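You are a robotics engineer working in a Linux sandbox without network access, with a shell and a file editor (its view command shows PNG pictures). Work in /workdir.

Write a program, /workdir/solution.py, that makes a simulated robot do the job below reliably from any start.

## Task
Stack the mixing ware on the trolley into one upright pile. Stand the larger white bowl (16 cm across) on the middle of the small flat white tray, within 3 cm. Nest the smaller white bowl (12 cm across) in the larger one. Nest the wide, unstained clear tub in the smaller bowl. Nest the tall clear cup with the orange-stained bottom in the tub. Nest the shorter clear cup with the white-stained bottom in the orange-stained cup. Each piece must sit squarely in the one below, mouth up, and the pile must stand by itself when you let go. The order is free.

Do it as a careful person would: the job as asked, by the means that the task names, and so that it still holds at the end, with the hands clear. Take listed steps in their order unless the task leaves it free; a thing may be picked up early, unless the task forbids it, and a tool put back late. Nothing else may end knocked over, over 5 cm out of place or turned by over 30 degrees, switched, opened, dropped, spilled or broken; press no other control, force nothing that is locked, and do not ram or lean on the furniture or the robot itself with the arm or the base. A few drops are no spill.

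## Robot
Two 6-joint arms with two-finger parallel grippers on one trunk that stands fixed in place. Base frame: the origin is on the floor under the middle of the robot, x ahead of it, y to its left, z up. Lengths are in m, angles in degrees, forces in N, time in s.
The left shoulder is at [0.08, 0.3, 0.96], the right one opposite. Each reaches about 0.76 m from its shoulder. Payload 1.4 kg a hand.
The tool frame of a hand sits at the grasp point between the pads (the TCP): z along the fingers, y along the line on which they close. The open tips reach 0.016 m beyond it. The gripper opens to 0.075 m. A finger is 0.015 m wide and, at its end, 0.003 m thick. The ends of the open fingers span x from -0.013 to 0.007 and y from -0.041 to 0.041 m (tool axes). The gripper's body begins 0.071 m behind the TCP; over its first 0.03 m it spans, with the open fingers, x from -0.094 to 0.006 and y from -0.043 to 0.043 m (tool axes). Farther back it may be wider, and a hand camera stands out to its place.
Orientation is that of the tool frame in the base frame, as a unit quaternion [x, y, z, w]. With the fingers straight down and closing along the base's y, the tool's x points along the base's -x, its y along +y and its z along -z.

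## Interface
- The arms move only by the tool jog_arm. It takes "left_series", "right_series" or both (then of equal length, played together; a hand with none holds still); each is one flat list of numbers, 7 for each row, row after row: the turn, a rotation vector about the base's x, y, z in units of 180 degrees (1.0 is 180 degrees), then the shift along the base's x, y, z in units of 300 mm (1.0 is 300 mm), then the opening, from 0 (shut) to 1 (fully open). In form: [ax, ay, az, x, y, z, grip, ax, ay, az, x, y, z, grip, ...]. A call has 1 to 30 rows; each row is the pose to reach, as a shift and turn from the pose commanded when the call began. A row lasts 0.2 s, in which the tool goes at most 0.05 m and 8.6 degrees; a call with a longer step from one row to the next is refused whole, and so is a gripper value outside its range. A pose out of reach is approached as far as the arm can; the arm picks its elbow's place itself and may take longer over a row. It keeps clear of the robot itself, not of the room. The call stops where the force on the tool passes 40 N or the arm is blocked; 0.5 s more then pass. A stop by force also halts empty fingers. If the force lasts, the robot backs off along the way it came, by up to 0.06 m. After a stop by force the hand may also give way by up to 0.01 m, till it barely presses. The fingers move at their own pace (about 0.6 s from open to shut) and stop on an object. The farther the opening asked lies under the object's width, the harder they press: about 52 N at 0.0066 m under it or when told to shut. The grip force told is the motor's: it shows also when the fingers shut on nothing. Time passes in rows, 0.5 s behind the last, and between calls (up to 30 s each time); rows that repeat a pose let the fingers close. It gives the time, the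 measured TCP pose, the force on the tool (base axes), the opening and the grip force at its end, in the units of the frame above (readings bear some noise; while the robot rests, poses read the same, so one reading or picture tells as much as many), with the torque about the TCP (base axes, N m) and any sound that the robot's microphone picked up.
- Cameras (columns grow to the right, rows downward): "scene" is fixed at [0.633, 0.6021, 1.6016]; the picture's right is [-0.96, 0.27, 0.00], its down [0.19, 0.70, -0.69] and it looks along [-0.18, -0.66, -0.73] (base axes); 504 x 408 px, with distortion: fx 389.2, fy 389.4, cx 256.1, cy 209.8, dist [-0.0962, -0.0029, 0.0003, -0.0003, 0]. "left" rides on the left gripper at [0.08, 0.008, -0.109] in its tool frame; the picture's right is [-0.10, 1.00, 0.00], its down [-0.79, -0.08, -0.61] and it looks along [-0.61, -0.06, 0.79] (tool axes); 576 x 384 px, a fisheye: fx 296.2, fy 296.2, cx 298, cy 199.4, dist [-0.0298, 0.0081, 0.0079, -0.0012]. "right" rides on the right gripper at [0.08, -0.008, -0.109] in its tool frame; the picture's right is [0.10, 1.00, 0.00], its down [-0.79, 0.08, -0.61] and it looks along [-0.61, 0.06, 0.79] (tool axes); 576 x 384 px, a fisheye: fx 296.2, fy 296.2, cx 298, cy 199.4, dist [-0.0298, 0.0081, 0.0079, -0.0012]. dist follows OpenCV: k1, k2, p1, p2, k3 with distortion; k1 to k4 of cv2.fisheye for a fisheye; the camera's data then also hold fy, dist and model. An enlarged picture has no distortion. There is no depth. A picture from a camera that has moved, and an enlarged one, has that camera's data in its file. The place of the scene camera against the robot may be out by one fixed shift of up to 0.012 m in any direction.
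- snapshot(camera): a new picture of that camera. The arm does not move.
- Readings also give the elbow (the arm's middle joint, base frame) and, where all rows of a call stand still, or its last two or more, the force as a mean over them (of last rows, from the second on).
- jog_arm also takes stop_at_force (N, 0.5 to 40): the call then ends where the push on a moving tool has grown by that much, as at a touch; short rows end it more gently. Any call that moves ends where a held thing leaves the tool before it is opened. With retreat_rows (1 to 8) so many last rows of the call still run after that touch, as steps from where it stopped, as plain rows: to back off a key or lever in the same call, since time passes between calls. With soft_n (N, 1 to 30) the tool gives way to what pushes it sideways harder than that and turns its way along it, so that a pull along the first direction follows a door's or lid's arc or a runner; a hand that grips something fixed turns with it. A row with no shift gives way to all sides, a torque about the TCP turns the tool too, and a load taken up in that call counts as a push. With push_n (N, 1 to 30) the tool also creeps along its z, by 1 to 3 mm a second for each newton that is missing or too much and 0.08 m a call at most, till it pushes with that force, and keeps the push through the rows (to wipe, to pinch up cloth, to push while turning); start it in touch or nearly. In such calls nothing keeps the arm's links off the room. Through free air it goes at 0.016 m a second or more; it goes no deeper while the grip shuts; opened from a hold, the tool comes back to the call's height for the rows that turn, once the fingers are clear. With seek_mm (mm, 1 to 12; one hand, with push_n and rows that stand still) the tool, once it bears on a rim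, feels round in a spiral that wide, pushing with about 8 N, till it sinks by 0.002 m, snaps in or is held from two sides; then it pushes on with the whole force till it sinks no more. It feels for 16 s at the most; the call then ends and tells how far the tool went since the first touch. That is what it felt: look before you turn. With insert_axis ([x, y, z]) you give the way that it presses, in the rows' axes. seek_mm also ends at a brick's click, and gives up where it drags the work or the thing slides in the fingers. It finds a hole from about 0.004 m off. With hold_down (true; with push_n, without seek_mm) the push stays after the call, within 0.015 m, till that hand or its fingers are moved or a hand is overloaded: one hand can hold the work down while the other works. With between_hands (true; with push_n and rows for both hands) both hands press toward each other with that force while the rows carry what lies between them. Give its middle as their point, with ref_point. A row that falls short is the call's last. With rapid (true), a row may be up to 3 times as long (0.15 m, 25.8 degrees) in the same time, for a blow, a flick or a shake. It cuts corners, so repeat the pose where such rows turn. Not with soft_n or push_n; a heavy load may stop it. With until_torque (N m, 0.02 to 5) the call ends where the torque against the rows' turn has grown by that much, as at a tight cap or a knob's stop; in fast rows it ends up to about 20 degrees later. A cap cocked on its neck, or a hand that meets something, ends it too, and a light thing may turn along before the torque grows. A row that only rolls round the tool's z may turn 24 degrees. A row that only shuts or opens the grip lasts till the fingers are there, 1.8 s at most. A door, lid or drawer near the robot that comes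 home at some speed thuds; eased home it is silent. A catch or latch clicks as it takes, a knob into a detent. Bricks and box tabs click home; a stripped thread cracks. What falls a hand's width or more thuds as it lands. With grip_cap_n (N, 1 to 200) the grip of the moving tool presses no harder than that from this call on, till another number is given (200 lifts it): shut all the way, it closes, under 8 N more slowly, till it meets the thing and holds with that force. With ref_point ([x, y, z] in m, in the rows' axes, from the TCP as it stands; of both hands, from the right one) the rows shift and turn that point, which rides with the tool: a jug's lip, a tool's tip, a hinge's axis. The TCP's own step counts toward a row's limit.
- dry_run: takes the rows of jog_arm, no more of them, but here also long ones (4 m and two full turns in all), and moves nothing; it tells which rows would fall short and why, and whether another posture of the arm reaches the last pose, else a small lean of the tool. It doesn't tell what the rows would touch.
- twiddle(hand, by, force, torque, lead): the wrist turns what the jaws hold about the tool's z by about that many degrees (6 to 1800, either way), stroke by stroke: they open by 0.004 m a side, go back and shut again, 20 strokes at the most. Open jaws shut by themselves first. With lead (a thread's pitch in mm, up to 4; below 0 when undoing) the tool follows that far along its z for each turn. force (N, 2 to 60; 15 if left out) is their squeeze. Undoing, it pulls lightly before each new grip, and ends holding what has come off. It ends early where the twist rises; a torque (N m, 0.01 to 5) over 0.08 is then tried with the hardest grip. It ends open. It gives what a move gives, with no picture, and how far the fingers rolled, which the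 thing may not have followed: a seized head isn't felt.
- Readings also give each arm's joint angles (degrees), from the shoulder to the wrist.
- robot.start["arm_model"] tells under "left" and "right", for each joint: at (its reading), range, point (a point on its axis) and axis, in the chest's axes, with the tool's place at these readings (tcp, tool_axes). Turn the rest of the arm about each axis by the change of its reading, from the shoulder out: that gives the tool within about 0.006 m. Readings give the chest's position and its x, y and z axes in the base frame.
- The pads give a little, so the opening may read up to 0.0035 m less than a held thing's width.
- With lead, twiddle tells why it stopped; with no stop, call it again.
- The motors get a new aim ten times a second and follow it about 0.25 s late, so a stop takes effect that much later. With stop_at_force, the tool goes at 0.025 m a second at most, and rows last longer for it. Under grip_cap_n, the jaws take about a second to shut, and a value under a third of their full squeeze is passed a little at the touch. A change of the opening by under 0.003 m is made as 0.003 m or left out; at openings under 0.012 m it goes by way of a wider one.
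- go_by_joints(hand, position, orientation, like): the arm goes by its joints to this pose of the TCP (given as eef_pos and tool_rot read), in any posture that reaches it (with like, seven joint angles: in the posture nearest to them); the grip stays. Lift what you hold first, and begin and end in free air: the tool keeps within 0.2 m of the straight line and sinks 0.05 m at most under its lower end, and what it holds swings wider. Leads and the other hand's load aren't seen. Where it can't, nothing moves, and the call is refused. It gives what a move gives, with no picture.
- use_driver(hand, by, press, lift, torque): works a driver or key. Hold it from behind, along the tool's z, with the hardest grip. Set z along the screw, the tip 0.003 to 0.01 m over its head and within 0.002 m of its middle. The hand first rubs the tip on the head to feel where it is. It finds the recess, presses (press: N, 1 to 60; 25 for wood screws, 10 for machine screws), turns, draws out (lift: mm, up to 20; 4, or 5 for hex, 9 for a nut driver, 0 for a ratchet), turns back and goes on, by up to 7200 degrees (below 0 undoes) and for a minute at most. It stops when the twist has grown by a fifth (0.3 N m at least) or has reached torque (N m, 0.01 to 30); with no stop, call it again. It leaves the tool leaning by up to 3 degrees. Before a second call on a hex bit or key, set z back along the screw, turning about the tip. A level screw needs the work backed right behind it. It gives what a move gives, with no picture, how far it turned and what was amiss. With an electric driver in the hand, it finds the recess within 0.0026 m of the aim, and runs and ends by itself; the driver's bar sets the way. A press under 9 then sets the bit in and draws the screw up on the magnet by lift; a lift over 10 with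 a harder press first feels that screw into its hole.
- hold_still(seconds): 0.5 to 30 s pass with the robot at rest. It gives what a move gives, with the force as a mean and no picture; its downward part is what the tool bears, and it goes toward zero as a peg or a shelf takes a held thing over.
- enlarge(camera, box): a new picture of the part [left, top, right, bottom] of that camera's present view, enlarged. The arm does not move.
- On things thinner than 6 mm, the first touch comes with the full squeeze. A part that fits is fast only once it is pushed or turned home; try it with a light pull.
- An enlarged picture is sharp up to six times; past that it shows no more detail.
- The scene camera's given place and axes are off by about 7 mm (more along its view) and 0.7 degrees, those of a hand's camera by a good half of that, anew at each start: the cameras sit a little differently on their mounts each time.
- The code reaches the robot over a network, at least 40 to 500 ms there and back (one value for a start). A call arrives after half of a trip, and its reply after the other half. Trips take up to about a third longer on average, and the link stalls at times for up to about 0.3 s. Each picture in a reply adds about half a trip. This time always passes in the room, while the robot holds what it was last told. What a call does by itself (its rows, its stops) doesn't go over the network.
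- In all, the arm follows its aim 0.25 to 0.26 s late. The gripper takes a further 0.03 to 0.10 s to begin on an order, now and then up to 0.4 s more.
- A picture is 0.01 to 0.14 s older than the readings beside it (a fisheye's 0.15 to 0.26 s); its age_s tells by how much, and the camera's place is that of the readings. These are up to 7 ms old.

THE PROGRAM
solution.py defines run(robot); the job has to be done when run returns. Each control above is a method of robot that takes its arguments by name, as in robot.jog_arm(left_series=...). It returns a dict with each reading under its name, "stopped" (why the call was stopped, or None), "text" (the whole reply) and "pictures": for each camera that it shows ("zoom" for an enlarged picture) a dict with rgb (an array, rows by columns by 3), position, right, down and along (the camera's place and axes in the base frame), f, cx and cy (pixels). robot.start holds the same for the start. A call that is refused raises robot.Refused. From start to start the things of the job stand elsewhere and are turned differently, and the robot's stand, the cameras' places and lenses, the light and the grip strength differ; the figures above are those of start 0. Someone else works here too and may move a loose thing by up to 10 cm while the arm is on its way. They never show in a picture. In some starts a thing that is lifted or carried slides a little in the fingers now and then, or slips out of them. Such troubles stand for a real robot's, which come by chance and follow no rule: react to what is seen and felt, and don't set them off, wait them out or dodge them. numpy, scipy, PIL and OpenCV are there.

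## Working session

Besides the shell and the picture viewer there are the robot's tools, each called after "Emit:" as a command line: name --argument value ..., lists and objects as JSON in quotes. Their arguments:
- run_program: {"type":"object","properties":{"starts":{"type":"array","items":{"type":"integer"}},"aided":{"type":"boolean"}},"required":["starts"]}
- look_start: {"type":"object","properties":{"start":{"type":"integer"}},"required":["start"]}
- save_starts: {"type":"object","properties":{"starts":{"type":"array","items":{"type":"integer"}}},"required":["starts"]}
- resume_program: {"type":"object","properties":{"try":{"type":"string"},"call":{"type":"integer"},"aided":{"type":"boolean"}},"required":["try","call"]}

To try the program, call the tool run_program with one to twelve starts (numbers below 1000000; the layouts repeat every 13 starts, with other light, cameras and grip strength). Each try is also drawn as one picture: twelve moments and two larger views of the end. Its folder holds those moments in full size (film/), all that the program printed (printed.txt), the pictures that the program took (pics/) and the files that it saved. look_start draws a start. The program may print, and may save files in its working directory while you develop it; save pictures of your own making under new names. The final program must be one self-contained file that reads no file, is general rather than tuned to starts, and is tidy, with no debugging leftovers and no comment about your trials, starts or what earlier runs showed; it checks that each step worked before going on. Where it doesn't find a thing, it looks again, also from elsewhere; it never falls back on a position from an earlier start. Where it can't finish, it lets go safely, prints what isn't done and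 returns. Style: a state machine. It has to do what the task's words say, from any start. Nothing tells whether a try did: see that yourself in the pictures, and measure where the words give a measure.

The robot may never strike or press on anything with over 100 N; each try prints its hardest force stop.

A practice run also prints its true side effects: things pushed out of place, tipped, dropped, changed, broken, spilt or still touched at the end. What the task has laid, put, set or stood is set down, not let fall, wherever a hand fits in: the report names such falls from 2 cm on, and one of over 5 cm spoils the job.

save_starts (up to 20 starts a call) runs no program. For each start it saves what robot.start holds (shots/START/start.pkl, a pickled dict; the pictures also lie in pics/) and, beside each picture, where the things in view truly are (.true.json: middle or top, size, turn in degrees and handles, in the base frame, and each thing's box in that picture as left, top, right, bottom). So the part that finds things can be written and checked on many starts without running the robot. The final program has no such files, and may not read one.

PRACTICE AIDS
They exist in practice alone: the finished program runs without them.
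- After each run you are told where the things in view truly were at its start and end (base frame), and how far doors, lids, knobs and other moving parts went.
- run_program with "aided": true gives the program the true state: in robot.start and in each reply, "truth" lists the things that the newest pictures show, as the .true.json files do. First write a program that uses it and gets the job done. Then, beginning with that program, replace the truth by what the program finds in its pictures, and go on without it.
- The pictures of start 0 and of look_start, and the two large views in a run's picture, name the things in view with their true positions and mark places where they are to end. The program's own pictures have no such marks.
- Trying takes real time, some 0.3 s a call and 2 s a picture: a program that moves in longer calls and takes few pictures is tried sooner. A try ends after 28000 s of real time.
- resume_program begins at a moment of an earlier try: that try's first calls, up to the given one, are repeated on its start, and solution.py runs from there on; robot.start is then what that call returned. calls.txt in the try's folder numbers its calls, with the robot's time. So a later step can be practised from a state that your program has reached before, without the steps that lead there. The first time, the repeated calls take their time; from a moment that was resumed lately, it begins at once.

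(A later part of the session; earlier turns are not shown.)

View /workdir/v/a.png

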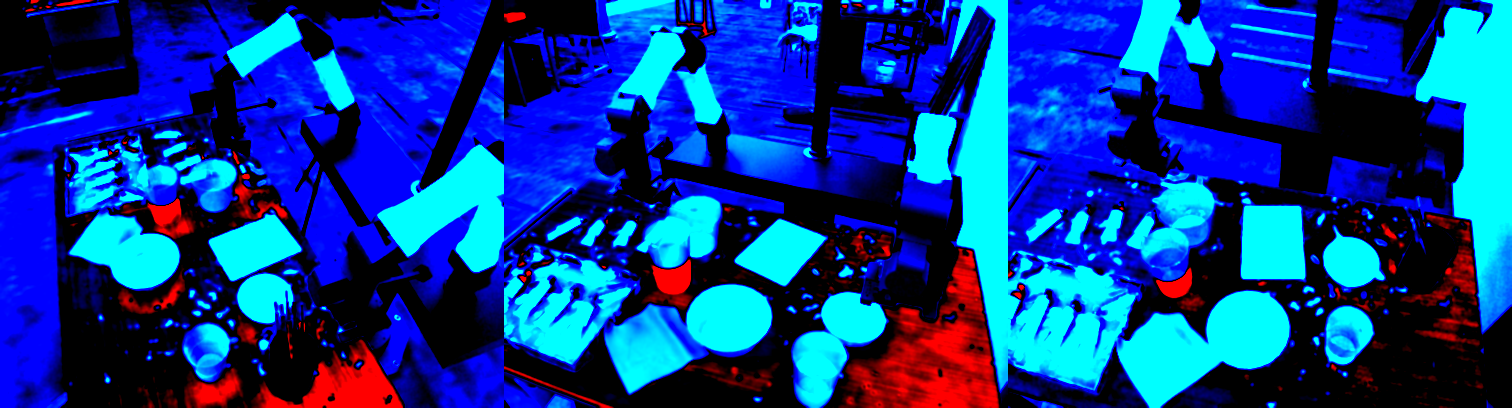

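```bash
cd /workdir; ls; cat build.sh; wc -l src/*
```

```text
__pycache__
build.sh
dev.py
hist.py
mont.py
old
ov.py
pics
runs
shots
solution.py
src
start0
t_find.py
t_fing.py
t_lag.py
t_plan.py
v
#!/bin/bash
cd /workdir
cat src/a_geom.py src/b_vision.py src/c_plan.py src/d_rig.py src/e_job.py > solution.py
if [ "$1" != final ]; then
  echo "_STATES=[n for n in 'wake survey inspect choose approach grasp lift carry lower release recover withdraw'.split() if hasattr(Job,n)]" >> solution.py
  cat src/z_dev.py >> solution.py
fi
python3 -m py_compile solution.py
  190 src/a_geom.py
  268 src/b_vision.py
  155 src/c_plan.py
  111 src/d_rig.py
  193 src/e_job.py
   69 src/z_dev.py
  986 total
```

```bash
cd /workdir; cat src/a_geom.py src/b_vision.py
```

```text
"""Stacks the mixing ware on the tray, bottom piece first.

Every piece is found by fitting its known outline to the edges in the pictures.
It is pinched by its rim, measured again in the hand, and lowered into its seat
while the cameras watch.  The job is run by the state machine in class Job.
"""
import cv2
import numpy as np
from scipy.spatial.transform import Rotation

TABLE_Z = 0.800
UP = np.array([0.0, 0.0, 1.0])
DEG = np.pi / 180


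# ---------------------------------------------------------------- geometry

def unit(v):
    return v / np.maximum(np.linalg.norm(v, axis=-1, keepdims=True), 1e-12)


def rigid(shift=(0, 0, 0), turn=(0, 0, 0)):
    """Poses (4 x 4) from shifts and rotation vectors; leading axes broadcast."""
    shift, turn = np.broadcast_arrays(np.asarray(shift, float), np.asarray(turn, float))
    pose = np.zeros(shift.shape[:-1] + (4, 4))
    pose[..., :3, :3] = Rotation.from_rotvec(turn.reshape(-1, 3).copy()).as_matrix().reshape(turn.shape + (3,))
    pose[..., :3, 3] = shift
    pose[..., 3, 3] = 1
    return pose


def inverse(pose):
    return np.linalg.inv(pose)


def apply(pose, points):
    return points @ np.swapaxes(pose[..., :3, :3], -1, -2) + pose[..., None, :3, 3]


def shifted(pose, shift):
    """The pose moved along the base's axes."""
    return rigid(shift) @ pose


def difference(start, goal):
    """Shift and rotation vector, in the base's axes, that lead from start to goal."""
    turn = goal[..., :3, :3] @ np.swapaxes(start[..., :3, :3], -1, -2)
    vector = Rotation.from_matrix(turn.reshape(-1, 3, 3)).as_rotvec().reshape(turn.shape[:-1])
    return goal[..., :3, 3] - start[..., :3, 3], vector


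def advanced(pose, shift, turn):
    """The pose shifted, and turned about its own origin, in the base's axes."""
    out = rigid(turn=turn) @ pose
    out[..., :3, 3] = pose[..., :3, 3] + shift
    return out


def between(start, goal, parts):
    """Poses on the straight way from start to goal; parts run from 0 to 1."""
    shift, turn = difference(start, goal)
    parts = np.asarray(parts, float)[..., None]
    return advanced(start[..., None, :, :], shift[..., None, :] * parts, turn[..., None, :] * parts)


def lean_of(pose):
    """Angle between a pose's z and the vertical."""
    return np.arccos(np.clip(pose[2, 2], -1, 1))


def grid(*axes):
    return np.stack(np.meshgrid(*axes, indexing="ij"), -1).reshape(-1, len(axes))


class Frame:
    """A believed pose that hangs on another frame, or on the room."""

    def __init__(self, local=None, parent=None, shape=None):
        self.local = np.eye(4) if local is None else local
        self.parent = parent
        self.shape = shape

    @property
    def pose(self):
        return self.local if self.parent is None else self.parent.pose @ self.local

    @property
    def place(self):
        return self.pose[:3, 3]

    def hang_on(self, parent):
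        self.local = self.pose if parent is None else inverse(parent.pose) @ self.pose
        self.parent = parent


# ------------------------------------------------------------------ shapes

class Vessel:
    """A round thing with its origin under the middle of its foot.

    wall: (radius, height) from foot to rim.  rings: further visible circles as
    (radius, height, where seen): "outside", "inside" the mouth, or "always".
    It shows its colour over the lowest part of its height.
    """

    def __init__(self, name, wall, rings, colour, part=1.0):
        self.name, self.colour = name, colour
        self.wall = np.array(wall, float)
        self.radius, self.height = self.wall[-1]
        self.rings = [(self.radius, self.height, "always"), *rings]
        self.curve = np.polynomial.Polynomial.fit(self.wall[:, 1], self.wall[:, 0], len(wall) - 1).convert()
        self.slope = self.curve.deriv()
        self.middle = UP * self.height / 2
        self.extent = np.hypot(self.radius, self.height / 2)
        angle, z = grid(np.arange(8) * np.pi / 4, np.array([0.1, 0.5, 0.9]) * part * self.height).T
        self.coloured = np.stack([0.75 * self.curve(z) * np.cos(angle), 0.75 * self.curve(z) * np.sin(angle), z], -1)

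    def outline(self, eye, count):
        """Points, tangents and visibility of the edges that an eye sees."""
        far = max(np.hypot(eye[0], eye[1]), 1e-6)
        angles = (np.arange(count) + 0.5) * 2 * np.pi / count
        cos, sin = np.cos(angles), np.sin(angles)
        points, tangents, seen = [], [], []
        for r, z, where in self.rings:
            points.append(np.stack([r * cos, r * sin, np.full(count, z)], -1))
            tangents.append(np.stack([-sin, cos, np.zeros(count)], -1))
            if where == "outside":
                seen.append(far * cos - r - self.slope(z) * (eye[2] - z) > 0.02 * far)
            elif where == "inside":
                part = (self.height - z) / max(eye[2] - z, 1e-6)
                seen.append(np.hypot(r * cos + (far - r * cos) * part, r * sin * (1 - part)) < self.radius - 0.002)
            else:
                seen.append(np.ones(count, bool))
        steps = int(count * self.height / (2 * np.pi * self.radius))
        z = (np.arange(steps) + 0.5) * self.height / steps
        cos = (self.curve(z) + self.slope(z) * (eye[2] - z)) / far
        grazed = np.abs(cos) < 0.995
        if len(self.wall) > 2:
            levels = np.linspace(0.004, self.height - 0.002, 30)
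            limit = np.minimum.accumulate((self.curve(levels) + self.slope(levels) * (eye[2] - levels)) / far)
            cos = np.cos(np.linspace(0.05, 1.7, count // 4))
            z, grazed = np.interp(-cos, -limit, levels), (cos < limit[0]) & (cos > limit[-1])
        cos = np.clip(cos, -0.999, 0.999)
        for side in (1, -1):
            sin = side * np.sqrt(1 - cos * cos)
            flank = np.stack([self.curve(z) * cos, self.curve(z) * sin, z], -1)
            normal = np.stack([cos, sin, -self.slope(z)], -1)
            points.append(flank)
            tangents.append(unit(np.cross(normal, np.array([far, 0, eye[2]]) - flank)))
            seen.append(grazed)
        facing = rigid(turn=UP * np.arctan2(eye[1], eye[0]))[:3, :3].T
        seen = np.concatenate(seen)
        return np.vstack(points)[seen] @ facing, np.vstack(tangents)[seen] @ facing


class Lines:
    """A thing whose edges are fixed chains of straight lines."""

    def __init__(self, name, chains, colour):
        self.name, self.colour = name, colour
        self.starts = np.vstack([np.array(chain)[:-1] for chain in chains])
        self.ends = np.vstack([np.array(chain)[1:] for chain in chains])
        self.middle = self.starts.mean(0)
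        self.extent = np.linalg.norm(self.starts - self.middle, axis=1).max()
        self.coloured = self.middle + 0.8 * (np.vstack([self.starts, (self.starts + self.ends) / 2]) - self.middle)

    def outline(self, eye, count):
        steps = max(2, 2 * count // len(self.starts))
        parts = (np.arange(steps)[:, None, None] + 0.5) / steps
        points = self.starts + parts * (self.ends - self.starts)
        tangents = np.broadcast_to(unit(self.ends - self.starts), points.shape)
        return points.reshape(-1, 3), tangents.reshape(-1, 3)


BOWL = Vessel("larger bowl", [(0.0568, 0), (0.0795, 0.051)],
              [(0.0568, 0, "outside"), (0.0562, 0.002, "inside")], "white")
DISH = Vessel("smaller bowl", [(0.0253, 0), (0.0483, 0.015), (0.0556, 0.030), (0.060, 0.045)], [], "white")
TUB = Vessel("clear tub", [(0.0466, 0), (0.0645, 0.101)], [(0.0452, 0.0025, "always")], "grey")
TALL = Vessel("orange-stained cup", [(0.0344, 0), (0.0467, 0.140)],
              [(0.0344, 0, "outside"), (0.0411, 0.0763, "always")], "orange", 0.2)
SHORT = Vessel("white-stained cup", [(0.0313, 0), (0.0427, 0.110)],
               [(0.0313, 0, "outside"), (0.0364, 0.049, "always")], "grey")
TIN = Vessel("brush tin", [(0.045, 0), (0.045, 0.125)], [(0.045, 0, "outside")], "black")
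TRAY = Lines("tray", [[(0.1 * x, 0.07 * y, 0.008) for x, y in ((1, 1), (1, -1), (-1, -1), (-1, 1), (1, 1))]], "white")
FINGER_EDGES = [[(-0.0283, 0.0375, -0.0158), (-0.0064, 0.0375, 0.0136), (0.0054, 0.0375, 0.0154)],
                [(0.0063, 0.0402, 0.0154), (0.0061, 0.0453, -0.0114), (0.0048, 0.0544, -0.0299)]]
FINGERS = Lines("open fingers", [np.array(edge) * (1, side, 1) for edge in FINGER_EDGES for side in (1, -1)], "black")
WARE = [BOWL, DISH, TUB, TALL, SHORT]


# ------------------------------------------------------------------ vision

def camera_pose(picture):
    """The pose that a picture's data give for its camera, made exactly square."""
    pose = np.eye(4)
    axes = np.column_stack([picture["right"], picture["down"], picture["along"]])
    pose[:3, :3] = Rotation.from_matrix(axes).as_matrix()
    pose[:3, 3] = picture["position"]
    return pose


def sample(image, pixels):
    """Bilinear values of an image at pixels (..., 2); zero outside it."""
    flat = pixels.reshape(-1, pixels.shape[-2], 2).astype(np.float32)
    return cv2.remap(image, flat, None, cv2.INTER_LINEAR).reshape(*pixels.shape[:-1], -1)


class View:
    """One picture, tied to the frame of the camera that took it."""

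    def __init__(self, picture, camera):
        self.picture, self.camera = picture, camera
        self.size = np.array(picture["rgb"].shape[1::-1])
        lab = cv2.cvtColor(picture["rgb"].astype(np.float32) / 255, cv2.COLOR_RGB2Lab)
        self.lab = cv2.GaussianBlur(lab, (0, 0), 0.8)
        self.dx = cv2.Sobel(self.lab, -1, 1, 0, scale=1 / 8)
        self.dy = cv2.Sobel(self.lab, -1, 0, 1, scale=1 / 8)
        xx, yy, xy = (self.dx ** 2).sum(2), (self.dy ** 2).sum(2), (self.dx * self.dy).sum(2)
        self.grain = float(np.clip(np.sqrt(np.percentile(xx + yy, 25)), 0.25, 1.0))
        self.directions = np.dstack([xx - yy, 2 * xy]) / (xx + yy + (3 * self.grain) ** 2)[..., None]
        self.blurred = {}

    def pixels(self, points):
        """Where points, given in the camera's frame, appear."""
        x, y, z = points[..., 0], points[..., 1], points[..., 2]
        k = self.picture.get("dist")
        if self.picture.get("model") == "fisheye":
            r = np.hypot(x, y) + 1e-9
            angle = np.minimum(np.arctan2(r, z), 1.5)
            a2 = angle * angle
            scale = angle * (1 + a2 * (k[0] + a2 * (k[1] + a2 * (k[2] + a2 * k[3])))) / r
            u, v = x * scale, y * scale
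        else:
            z = np.maximum(z, 1e-3)
            u, v = x / z, y / z
            if k is not None:
                r2 = np.minimum(u * u + v * v, 1.5)
                scale = 1 + r2 * (k[0] + r2 * (k[1] + r2 * k[4]))
                u, v = (u * scale + 2 * k[2] * u * v + k[3] * (r2 + 2 * u * u),
                        v * scale + 2 * k[3] * u * v + k[2] * (r2 + 2 * v * v))
        f = self.picture["f"]
        return np.stack([self.picture["cx"] + f * u, self.picture["cy"] + self.picture.get("fy", f) * v], -1)

    def pixels_of(self, points):
        """Where points, given in the base frame, appear."""
        return self.pixels(apply(inverse(self.camera.pose), np.atleast_2d(points)))

    def shows(self, pixels, border=4):
        return ((pixels > border) & (pixels < self.size - 1 - border)).all(-1)

    def agreement(self, pixels, normals, blur):
        """How well the picture's edges run across the normals: -1 to 1 for each pixel."""
        if blur not in self.blurred:
            self.blurred[blur] = cv2.GaussianBlur(self.directions, (0, 0), blur)
        found = sample(self.blurred[blur], pixels)
        nx, ny = normals[..., 0], normals[..., 1]
        return found[..., 0] * (nx * nx - ny * ny) + found[..., 1] * 2 * nx * ny

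    def nearest_edges(self, pixels, normals, reach):
        """For each pixel: the offset along its normal to the likeliest edge, and that edge's clarity."""
        offsets = np.arange(-reach - 0.5, reach + 0.51, 0.5)
        along = normals[:, ::-1] * (1, -1)
        strip = (pixels[:, None, None] + offsets[:, None, None] * normals[:, None, None]
                 + np.arange(-2, 3)[:, None] * along[:, None, None]).reshape(len(pixels), -1, 2)
        dx, dy = (sample(d, strip).reshape(len(pixels), len(offsets), 5, 3).mean(2) for d in (self.dx, self.dy))
        across = np.linalg.norm(dx * normals[:, None, :1] + dy * normals[:, None, 1:], axis=-1)
        askew = np.linalg.norm(dx * along[:, None, :1] + dy * along[:, None, 1:], axis=-1)
        clarity = np.maximum(across ** 2 - 4 * askew ** 2, 0) / (across ** 2 + (1.5 * self.grain) ** 2)
        before, here, after = across[:, :-2], across[:, 1:-1], across[:, 2:]
        merit = ((here >= before) & (here > after)) * clarity[:, 1:-1] * here / (here + 2)
        merit = merit * np.exp(-0.5 * (offsets[1:-1] / (0.6 * reach)) ** 2)
        best = np.arange(len(pixels)), merit.argmax(1)
        bend = before[best] - 2 * here[best] + after[best] - 1e-9
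        offset = offsets[1:-1][best[1]] + 0.25 * np.clip((before[best] - after[best]) / bend, -1, 1)
        return offset, (merit[best] > 0) * clarity[:, 1:-1][best]


class Trace:
    """The outline of a thing as one view should show it."""

    def __init__(self, view, thing, count):
        self.view, self.thing = view, thing
        relative = self.relative()
        local, tangents = thing.shape.outline(inverse(relative)[:3, 3], count)
        points = apply(relative, local)
        pixels = view.pixels(points)
        along = unit(view.pixels(apply(relative, local + 1e-4 * tangents)) - pixels)
        shown = view.shows(pixels) & (points[:, 2] > 0.02)
        self.share = shown.mean()
        self.local, self.points, self.pixels = local[shown], points[shown], pixels[shown]
        self.normals = along[shown, ::-1] * (-1, 1)

    def relative(self):
        return inverse(self.view.camera.pose) @ self.thing.pose

    def support(self):
        """The part of the shown outline that lies on edges of the picture."""
        if len(self.pixels) < 10:
            return 0.0
        offset, clarity = self.view.nearest_edges(self.pixels, self.normals, 2)
        return float(np.mean(clarity * (np.abs(offset) < 1.5)))


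class Doubt:
    """How far a frame may be off: a spread for the shift along and the turn about its own axes."""

    def __init__(self, frame, shift, turn, pivot=(0, 0, 0)):
        self.frame = frame
        spread = np.r_[np.broadcast_to(shift, 3), np.broadcast_to(turn, 3)]
        self.open = spread > 0
        self.spread = spread[self.open]
        self.before, self.after = frame.local @ rigid(pivot), rigid(-np.asarray(pivot, float))

    def set(self, values):
        step = np.zeros(6)
        step[self.open] = values
        self.frame.local = self.before @ rigid(step[:3], step[3:]) @ self.after


class Fit:
    """Moves doubted frames until the outlines of things lie on the edges in the views."""

    def __init__(self, sights, doubts):
        self.sights, self.doubts = sights, doubts
        self.spread = np.concatenate([doubt.spread for doubt in doubts])
        self.values = np.zeros(len(self.spread))
        self.random = np.random.default_rng(0)

    def set(self, values):
        ends = np.cumsum([len(doubt.spread) for doubt in self.doubts])
        for doubt, part in zip(self.doubts, np.split(values, ends[:-1])):
            doubt.set(part)

    def undo(self):
        self.values = np.zeros(len(self.spread))
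        self.set(self.values)

    def linearise(self, count):
        """The traces, how their points move with each value, and how far across the outline that is."""
        traces = [Trace(view, thing, count) for view, thing in self.sights]
        traces = [trace for trace in traces if len(trace.pixels)]
        moved = []
        for step in 1e-5 * np.eye(len(self.values)):
            self.set(self.values + step)
            moved.append([apply(trace.relative(), trace.local) for trace in traces])
        self.set(self.values)
        rates, across = [], []
        for trace, points in zip(traces, map(np.array, zip(*moved))):
            rates.append((points - trace.points) / 1e-5)
            across.append(((trace.view.pixels(points) - trace.pixels) * trace.normals).sum(-1).T / 1e-5)
        return traces, rates, across

    def search(self):
        """Coarse to fine: tries many values and keeps those whose outlines agree best."""
        for stage in range(3):
            traces, rates, across = self.linearise(36)
            if not traces:
                return
            across = np.vstack(across)
            stiffness = across.T @ across / len(across)
            if stage == 0:
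                wide = np.sqrt(np.diag(stiffness) @ self.spread ** 2)
                blur = float(np.clip(np.round(wide / 5), 1, 5))
                steps = self.random.normal(size=(4000, len(self.values))) * self.spread * 1.2
                leaders = np.zeros((1, len(self.values)))
            else:
                spread = np.linalg.inv(stiffness / (0.7 * blur) ** 2 + np.diag(2 / self.spread ** 2))
                steps = self.random.multivariate_normal(0 * self.values, spread, 2000, method="cholesky")
                blur = max(1.0, np.floor(blur * 0.6))
            steps[:len(leaders)] = 0
            steps += leaders[np.arange(len(steps)) % len(leaders)]
            total = sum(trace.view.agreement(trace.view.pixels(trace.points + np.tensordot(steps, rate, 1)),
                                             trace.normals, blur).sum(1) for trace, rate in zip(traces, rates))
            total = total / len(across) - 0.001 * (((self.values + steps) / self.spread) ** 2).sum(1)
            leaders = steps[np.argsort(-total)[:10 if stage == 0 else 4]]
            self.values = self.values + leaders[0]
            leaders = leaders - leaders[0]
            self.set(self.values)

    def polish(self, reaches=(4, 4, 3, 3, 2, 2, 2)):
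        """Robust least squares on the edges next to the outlines."""
        prior = np.diag(1 / self.spread ** 2)
        for reach in reaches:
            traces, _, across = self.linearise(72)
            if not traces:
                return
            across = np.vstack(across)
            offset, clarity = np.hstack([t.view.nearest_edges(t.pixels, t.normals, reach) for t in traces])
            step = np.zeros(len(self.values))
            for _ in range(5):
                weight = clarity / (1 + ((offset - across @ step) / (0.4 * reach)) ** 2) ** 2 / 1.5 ** 2
                weighted = across.T * weight
                step = np.linalg.solve(weighted @ across + prior, weighted @ offset - prior @ self.values)
            self.values = self.values + step
            self.set(self.values)

    def solve(self):
        self.search()
        self.polish()
        return self


def support(view, thing):
    return Trace(view, thing, 72).support()


def colour_maps(view):
    """How grey, white, black and orange each pixel is next to the trolley's wood: 0 to 1."""
    rgb = cv2.GaussianBlur(view.picture["rgb"].astype(np.float32), (0, 0), 1.0)
    warmth = (rgb[..., 0] - rgb[..., 2]) / (rgb.sum(2) + 10)
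    light = view.lab[..., 0]
    wooden = (warmth > 0.16) & (light > 20)
    if wooden.mean() < 0.02:
        wooden = warmth >= np.percentile(warmth, 98)
    warmth, light = warmth / np.median(warmth[wooden]), light / np.median(light[wooden])
    black = np.clip((0.6 - light) / 0.2, 0, 1)
    return {"grey": np.clip((0.9 - warmth) / 0.25, 0, 1) * (1 - black),
            "white": np.clip((0.6 - warmth) / 0.25, 0, 1) * np.clip((light - 0.8) / 0.3, 0, 1),
            "black": black,
            "orange": np.clip((warmth - 1.15) / 0.2, 0, 1) * (1 - black)}


def candidates(view, shape, orientations, taken, count):
    """The poses on the table, best first, at which a shape's outline and colour match a view.

    taken: circles (x, y, radius) that the middle of the shape cannot lie in.
    """
    spots = grid(np.arange(-4, 4.1) * 0.005, np.arange(-4, 4.1) * 0.005, [0])
    to_camera = inverse(view.camera.pose)
    steps = spots @ to_camera[:3, :3].T
    colour = colour_maps(view)[shape.colour]
    pixel = np.linalg.norm(view.camera.place - (0.55, 0, TABLE_Z)) / view.picture["f"]
    blur = float(np.clip(np.round(0.002 / pixel), 1, 4))
    found = []
    for tile in grid(np.arange(0.27, 0.93, 0.045), np.arange(-0.50, 0.56, 0.045), [TABLE_Z]):
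        if not view.shows(view.pixels_of(tile), -15).all():
            continue
        free = np.ones(len(spots), bool)
        for x, y, radius in taken:
            free &= np.linalg.norm(tile[:2] + spots[:, :2] - (x, y), axis=1) > radius
        for orientation in orientations if free.any() else ():
            pose = shifted(orientation, tile)
            trace = Trace(view, Frame(pose, shape=shape), 28)
            if trace.share < 0.4:
                continue
            edges = view.agreement(view.pixels(trace.points + steps[:, None]), trace.normals, blur).mean(1)
            fill = sample(colour, view.pixels(apply(to_camera @ pose, shape.coloured) + steps[:, None])).mean((1, 2))
            scores = free * (edges * np.sqrt(trace.share) + 0.3 * fill)
            found.append((scores.max(), shifted(pose, spots[scores.argmax()])))
    best = []
    for score, pose in sorted(found, key=lambda entry: -entry[0]):
        if all(np.linalg.norm(apply(pose, shape.middle[None]) - apply(other, shape.middle[None])) > 0.025 for _, other in best):
            best.append((score, pose))
            if len(best) == count:
                break
    return best
```

```bash
cd /workdir; cat src/c_plan.py src/d_rig.py
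```

```text
# ---------------------------------------------------------------- planning

# Balls (x, y, z, radius) in the tool's frame that cover the fingers, then the gripper and its camera.
FINGER_BALLS = np.array([(x, side * y, z, r) for side in (1, -1)
                         for x, y, z, r in ((0, 0.020, 0.008, 0.008), (-0.010, 0.022, -0.015, 0.015))])
HAND_BALLS = np.array([(x, side * y, z, r) for side in (1, -1)
                       for x, y, z, r in ((-0.025, 0.026, -0.048, 0.024), (-0.015, 0.034, -0.085, 0.026),
                                          (-0.070, 0.034, -0.085, 0.026))]
                      + [(-0.044, 0, -0.125, 0.040), (-0.044, 0, -0.167, 0.040),
                         (0.035, 0, -0.118, 0.014), (0.060, 0, -0.115, 0.014), (0.085, 0, -0.113, 0.020)])
WRIST = np.array([-0.044, 0.0, -0.1665])
UPPER_ARM, FOREARM, WRIST_LINK = 0.264, 0.2522, 0.074
CLUTTER_Z = TABLE_Z + 0.025


def posture(side, poses):
    """For tool poses: the strain on the arm (infinite beyond its limits) and balls that cover its links."""
    tool_x, tool_z = poses[..., :3, 0], poses[..., :3, 2]
    wrist = apply(poses, WRIST[None])[..., 0, :]
    root = np.array([0.06, 0.3 * side, 0.96])
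    out = unit((wrist - root) * (1, 1, 0))
    shoulder = root + 0.02 * out
    swing = np.arcsin(np.clip((tool_z * np.cross(UP, out)).sum(-1), -1, 1))
    pitch = np.arctan2((tool_z * out).sum(-1), -tool_z[..., 2])
    sin, cos = np.sin(pitch)[..., None], np.cos(pitch)[..., None]
    front = out * cos + UP * sin
    roll = np.arctan2(-(np.cross(front, tool_x) * tool_z).sum(-1), -(front * tool_x).sum(-1))
    knuckle = wrist - WRIST_LINK * (out * sin - UP * cos)
    span = np.linalg.norm(knuckle - shoulder, axis=-1)
    bend = np.arccos(np.clip((span ** 2 - UPPER_ARM ** 2 - FOREARM ** 2) / (2 * UPPER_ARM * FOREARM), -1, 1))
    lift = (np.arctan2(((knuckle - shoulder) * out).sum(-1), (knuckle - shoulder)[..., 2])
            - np.arctan2(FOREARM * np.sin(bend), UPPER_ARM + FOREARM * np.cos(bend)))
    elbow = shoulder + UPPER_ARM * (out * np.sin(lift)[..., None] + UP * np.cos(lift)[..., None])
    strain = 0.0
    for value, easy, limit in ((span, 0.485, 0.5125), (bend / DEG, 135, 155), (np.abs(roll) / DEG, 95, 115),
                               (np.abs(swing) / DEG, 45, 80), (180 - (pitch + lift + bend) / DEG, 86, 100),
                               (np.abs(pitch) / DEG, 70, 95), (-poses[..., 0, 3], -0.24, -0.19)):
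        used = np.maximum(value - easy, 0) / (limit - easy)
        strain = strain + np.where(used > 1, np.inf, used ** 2)
    centres = np.stack([wrist + 0.045 * front, knuckle] + [knuckle + part * (elbow - knuckle) for part in (0.25, 0.5, 0.75, 1)], -2)
    return strain, centres, np.array([0.036, 0.046, 0.04, 0.04, 0.04, 0.05])


def posts_of(things):
    """Obstacles as upright cones: x, y, lower z, upper z, lower radius, upper radius."""
    posts = []
    for thing in things:
        shape, (x, y, z) = thing.shape, thing.place
        if shape is TRAY:
            continue
        if lean_of(thing.pose) < 15 * DEG:
            x, y, _ = apply(thing.pose, 1.5 * shape.middle[None])[0]
            posts.append((x, y, z, z + shape.height, 0.7 * shape.radius, shape.radius))
        else:
            x, y, _ = apply(thing.pose, shape.middle[None])[0]
            posts.append((x, y, TABLE_Z, hull_of(thing, None)[:, 2].max(), shape.extent, shape.extent))
        if shape is TIN:
            posts.append((x, y, z + 0.11, z + 0.222, 0.045, 0.088))
    return np.array(posts).reshape(-1, 6)


def hull_of(thing, frame):
    """Points on the outside of a vessel, in another frame or in the base's."""
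    angles = np.arange(10) * np.pi / 5
    shape = thing.shape
    points = np.vstack([np.stack([shape.curve(z) * np.cos(angles), shape.curve(z) * np.sin(angles), np.full(10, z)], -1)
                        for z in np.linspace(0, shape.height, 3)])
    return apply(thing.pose if frame is None else inverse(frame.pose) @ thing.pose, points)


def gap_to(posts, centres, radii):
    """The least distance between balls (..., n, 3) and posts."""
    gap = np.full(centres.shape[:-2], np.inf)
    for x, y, low, high, below, above in posts:
        radius = below + (above - below) * np.clip((centres[..., 2] - low) / (high - low), 0, 1)
        aside = np.hypot(centres[..., 0] - x, centres[..., 1] - y) - radius
        over = centres[..., 2] - high
        distance = np.where(over > 0, np.hypot(np.maximum(aside, 0), over), np.maximum(aside, over))
        gap = np.minimum(gap, (distance - radii).min(-1))
    return gap


def judge(arm, poses, posts, touched=(), load=None):
    """Strain and clearance at tool poses.  Only the fingers and the load may come near the touched posts."""
    strain, links, radii = posture(arm.side, arm.as_read(poses))
    body = np.concatenate([apply(poses, HAND_BALLS[:, :3]), links], -2)
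    radii = np.r_[HAND_BALLS[:, 3], radii]
    gap = np.minimum(gap_to(posts, body, radii), gap_to(touched, body, radii) + 0.015)
    gap = np.minimum(gap, (body[..., 2] - radii).min(-1) - CLUTTER_Z + 0.01)
    gap = np.minimum(gap, gap_to(posts, apply(poses, FINGER_BALLS[:, :3]), FINGER_BALLS[:, 3]))
    if load is not None:
        gap = np.minimum(gap, gap_to(posts, apply(poses, load), 0.0))
    return strain, gap


def crowding(gap):
    return (np.maximum(0.04 - gap, 0) / 0.02) ** 2


def hidden_part(arm, poses, points, eye):
    """The part of some points that the arm, at each tool pose, hides from an eye."""
    _, links, radii = posture(arm.side, arm.as_read(poses))
    balls = np.concatenate([apply(poses, HAND_BALLS[:, :3]), links], -2) - eye
    radii = np.r_[HAND_BALLS[:, 3], radii]
    along = balls @ unit(points - eye).T
    miss = (balls ** 2).sum(-1)[..., None] - along ** 2
    return ((miss < radii[:, None] ** 2) & (along < np.linalg.norm(points - eye, axis=-1))).any(-2).mean(-1)


def pinch_poses(shape, depth):
    """Tool poses, in a vessel's frame, that pinch its rim so deep; and how awkward each is.

    The fingers lie flat on the wall and are slanted along it.  Their wedge is
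    even about the way down at a slant of some 20 degrees.
    """
    sign, slant = grid([1, -1], np.arange(-15, 56, 5) * DEG).T[..., None]
    flare = np.arctan(shape.slope(shape.height - depth / 2))
    down = -np.array([np.sin(flare), 0, np.cos(flare)])
    y = sign * np.array([np.cos(flare), 0, -np.sin(flare)])
    level = np.cross(y, down)
    x, z = level * np.cos(slant) + down * np.sin(slant), down * np.cos(slant) - level * np.sin(slant)
    tip = 0.006 * np.abs(np.sin(slant)) + 0.0155 * np.cos(slant)
    rim = np.array([shape.radius - 0.0015, 0, shape.height])
    poses = rigid(rim + (depth - tip) * down - level * (((-0.002 * x + 0.008 * z) * level).sum(-1, keepdims=True)))
    poses[:, :3, :3] = np.stack([x, y, z], -1)
    return poses, ((slant[:, 0] / DEG - 18) / 30) ** 2


def wall_up(thing, point):
    """The way up a vessel's wall at its rim, next to a point."""
    out = unit(apply(inverse(thing.pose), point[None])[0] * (1, 1, 0))
    return thing.pose[:3, :3] @ unit(UP + thing.shape.slope(thing.shape.height - 0.01) * out)


def find_route(arm, goal, posts, load=None):
    """Tool poses that lead to the goal clear of the posts, or None."""
    start = arm.tool.pose
    random = np.random.default_rng(0)
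    parts = np.sort(random.uniform(0, 1, (500, 3)), axis=1)
    parts[::2, 0], parts[::3, 2] = 0, 1
    detour = random.uniform(-1, 1, (500, 1, 3)) * 0.7 + random.uniform(-1, 1, (500, 3, 3)) * 0.4
    detour = (detour * (0.10, 0.10, 0.11) + UP * 0.08) * np.linspace(0, 1.4, 500)[:, None, None]
    corners = shifted(between(start, goal, parts.ravel()).reshape(500, 3, 4, 4), detour)
    corners = np.concatenate([np.broadcast_to(start, (500, 1, 4, 4)), corners, np.broadcast_to(goal, (500, 1, 4, 4))], 1)
    poses = between(corners[:, :-1], corners[:, 1:], np.linspace(0, 1, 9)).reshape(500, -1, 4, 4)
    strain, gap = judge(arm, poses, posts, load=load)
    lowest = apply(poses, FINGER_BALLS[:, :3] if load is None else load)[..., 2].min(-1)
    gap = np.minimum(gap, lowest - CLUTTER_Z + 0.025)
    strain[:, :2] = np.minimum(strain[:, :2], 2)
    steps = np.linalg.norm(np.diff(poses[..., :3, 3], axis=1), axis=-1) + 1e-3
    cost = (steps * (1 + 3 * crowding(gap[:, 1:]) + strain[:, 1:])).sum(1)
    cost[gap.min(1) < min(0.012, gap[0, 0], gap[0, -1]) - 0.004] = np.inf
    return corners[cost.argmin(), 1:] if np.isfinite(cost.min()) else None


# --------------------------------------------------------------- the robot

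FULL_OPENING = 0.075


class Arm:
    """One arm: its last reading, its last command and where its tool is believed to be."""

    def __init__(self, name, side, reply):
        self.name, self.side = name, side
        self.read = self.aim = self.reading(reply)
        self.tool = Frame(self.read.copy())
        self.camera = Frame(inverse(self.read) @ camera_pose(reply["pictures"][name]), self.tool)
        self.opening = FULL_OPENING
        self.home = rigid((0.26, 0.30 * side, 1.11), UP * -15 * DEG * side) @ rigid(turn=(0, 148 * DEG, 0))

    def reading(self, reply):
        return rigid(reply[self.name + "_eef_pos"], Rotation.from_quat(reply[self.name + "_tool_rot"]).as_rotvec())

    def note(self, reply):
        read = self.reading(reply)
        self.tool.local = advanced(self.tool.local, *difference(self.read, read))
        self.read = read
        if reply["stopped"] or any(key.startswith(self.name + " hand out of reach") for key in reply):
            self.aim = read

    def as_read(self, poses):
        """What the readings would be with the tool truly at these poses."""
        out = poses.copy()
        out[..., :3, :3] = poses[..., :3, :3] @ self.tool.pose[:3, :3].T @ self.read[:3, :3]
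        out[..., :3, 3] += self.read[:3, 3] - self.tool.place
        return out

    def is_home(self):
        return np.linalg.norm(self.tool.place - self.home[:3, 3]) < 0.04


class Rig:
    """Moves the arms and takes pictures."""

    def __init__(self, robot):
        self.robot = robot
        self.arms = [Arm("left", 1, robot.start), Arm("right", -1, robot.start)]
        self.scene = Frame(camera_pose(robot.start["pictures"]["scene"]))
        self.overview = View(robot.start["pictures"]["scene"], self.scene)

    def look_wide(self):
        self.overview = View(self.robot.snapshot(camera="scene")["pictures"]["scene"], self.scene)
        return self.overview

    def look_from(self, arm):
        return View(self.robot.snapshot(camera=arm.name)["pictures"][arm.name], arm.camera)

    def look_at(self, things, margin=0.02):
        """An enlarged scene picture of some things."""
        points = np.vstack([apply(t.pose, t.shape.outline(apply(inverse(t.pose), self.scene.place[None])[0], 24)[0])
                            for t in things])
        pixels = self.overview.pixels_of(points)
        margin *= self.overview.picture["f"] / np.linalg.norm(points.mean(0) - self.scene.place)
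        size = self.overview.size
        low = np.clip(pixels.min(0) - margin, 0, size - 70)
        high = np.clip(pixels.max(0) + margin, low + 70, size)
        reply = self.robot.enlarge(camera="scene", box=[int(value) for value in (*low, *high)])
        return View(reply["pictures"]["zoom"], self.scene)

    def play(self, courses, **options):
        """Commands each arm's poses, one to a row.  Tells why that stopped early, if it did."""
        for first in range(0, len(next(iter(courses.values()))), 30):
            series = {}
            for arm, poses in courses.items():
                poses = poses[first:first + 30]
                shift, turn = difference(arm.aim, poses)
                grip = np.full(len(poses), arm.opening / FULL_OPENING)
                series[arm.name + "_series"] = np.column_stack([turn / np.pi, shift / 0.3, grip]).ravel().tolist()
                arm.aim = poses[-1]
            reply = self.robot.jog_arm(**series, **options)
            for arm in courses:
                arm.note(reply)
            if reply["stopped"]:
                return reply["stopped"]
        return None

    def follow(self, arm, corners, step=0.035):
        """Goes through tool poses, at most a step to a row."""
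        poses = [arm.aim]
        for corner in arm.as_read(np.array(corners)):
            shift, turn = difference(poses[-1], corner)
            rows = np.ceil(max(np.linalg.norm(shift) / step, np.linalg.norm(turn) / (7 * DEG), 1))
            poses.extend(between(poses[-1], corner, np.arange(1, rows + 1) / rows))
        return self.play({arm: np.array(poses[1:] + poses[-1:])})

    def nudge(self, arm, goal, step=0.012):
        """A short move that allows for the way the tool now trails its command."""
        return self.follow(arm, [advanced(goal, *difference(arm.read, arm.aim))], step)

    def settle(self, arm, goal, within=0.0015):
        """Nudges until the tool rests at the goal."""
        for _ in range(5):
            shift, turn = difference(arm.tool.pose, goal)
            if np.linalg.norm(shift) < within and np.linalg.norm(turn) < 1 * DEG:
                break
            stopped = self.nudge(arm, goal)
            if stopped:
                return stopped
        return None

    def set_opening(self, arm, opening, **options):
        arm.opening = opening
        return self.play({arm: np.array([arm.aim] * 2)}, **options)
```

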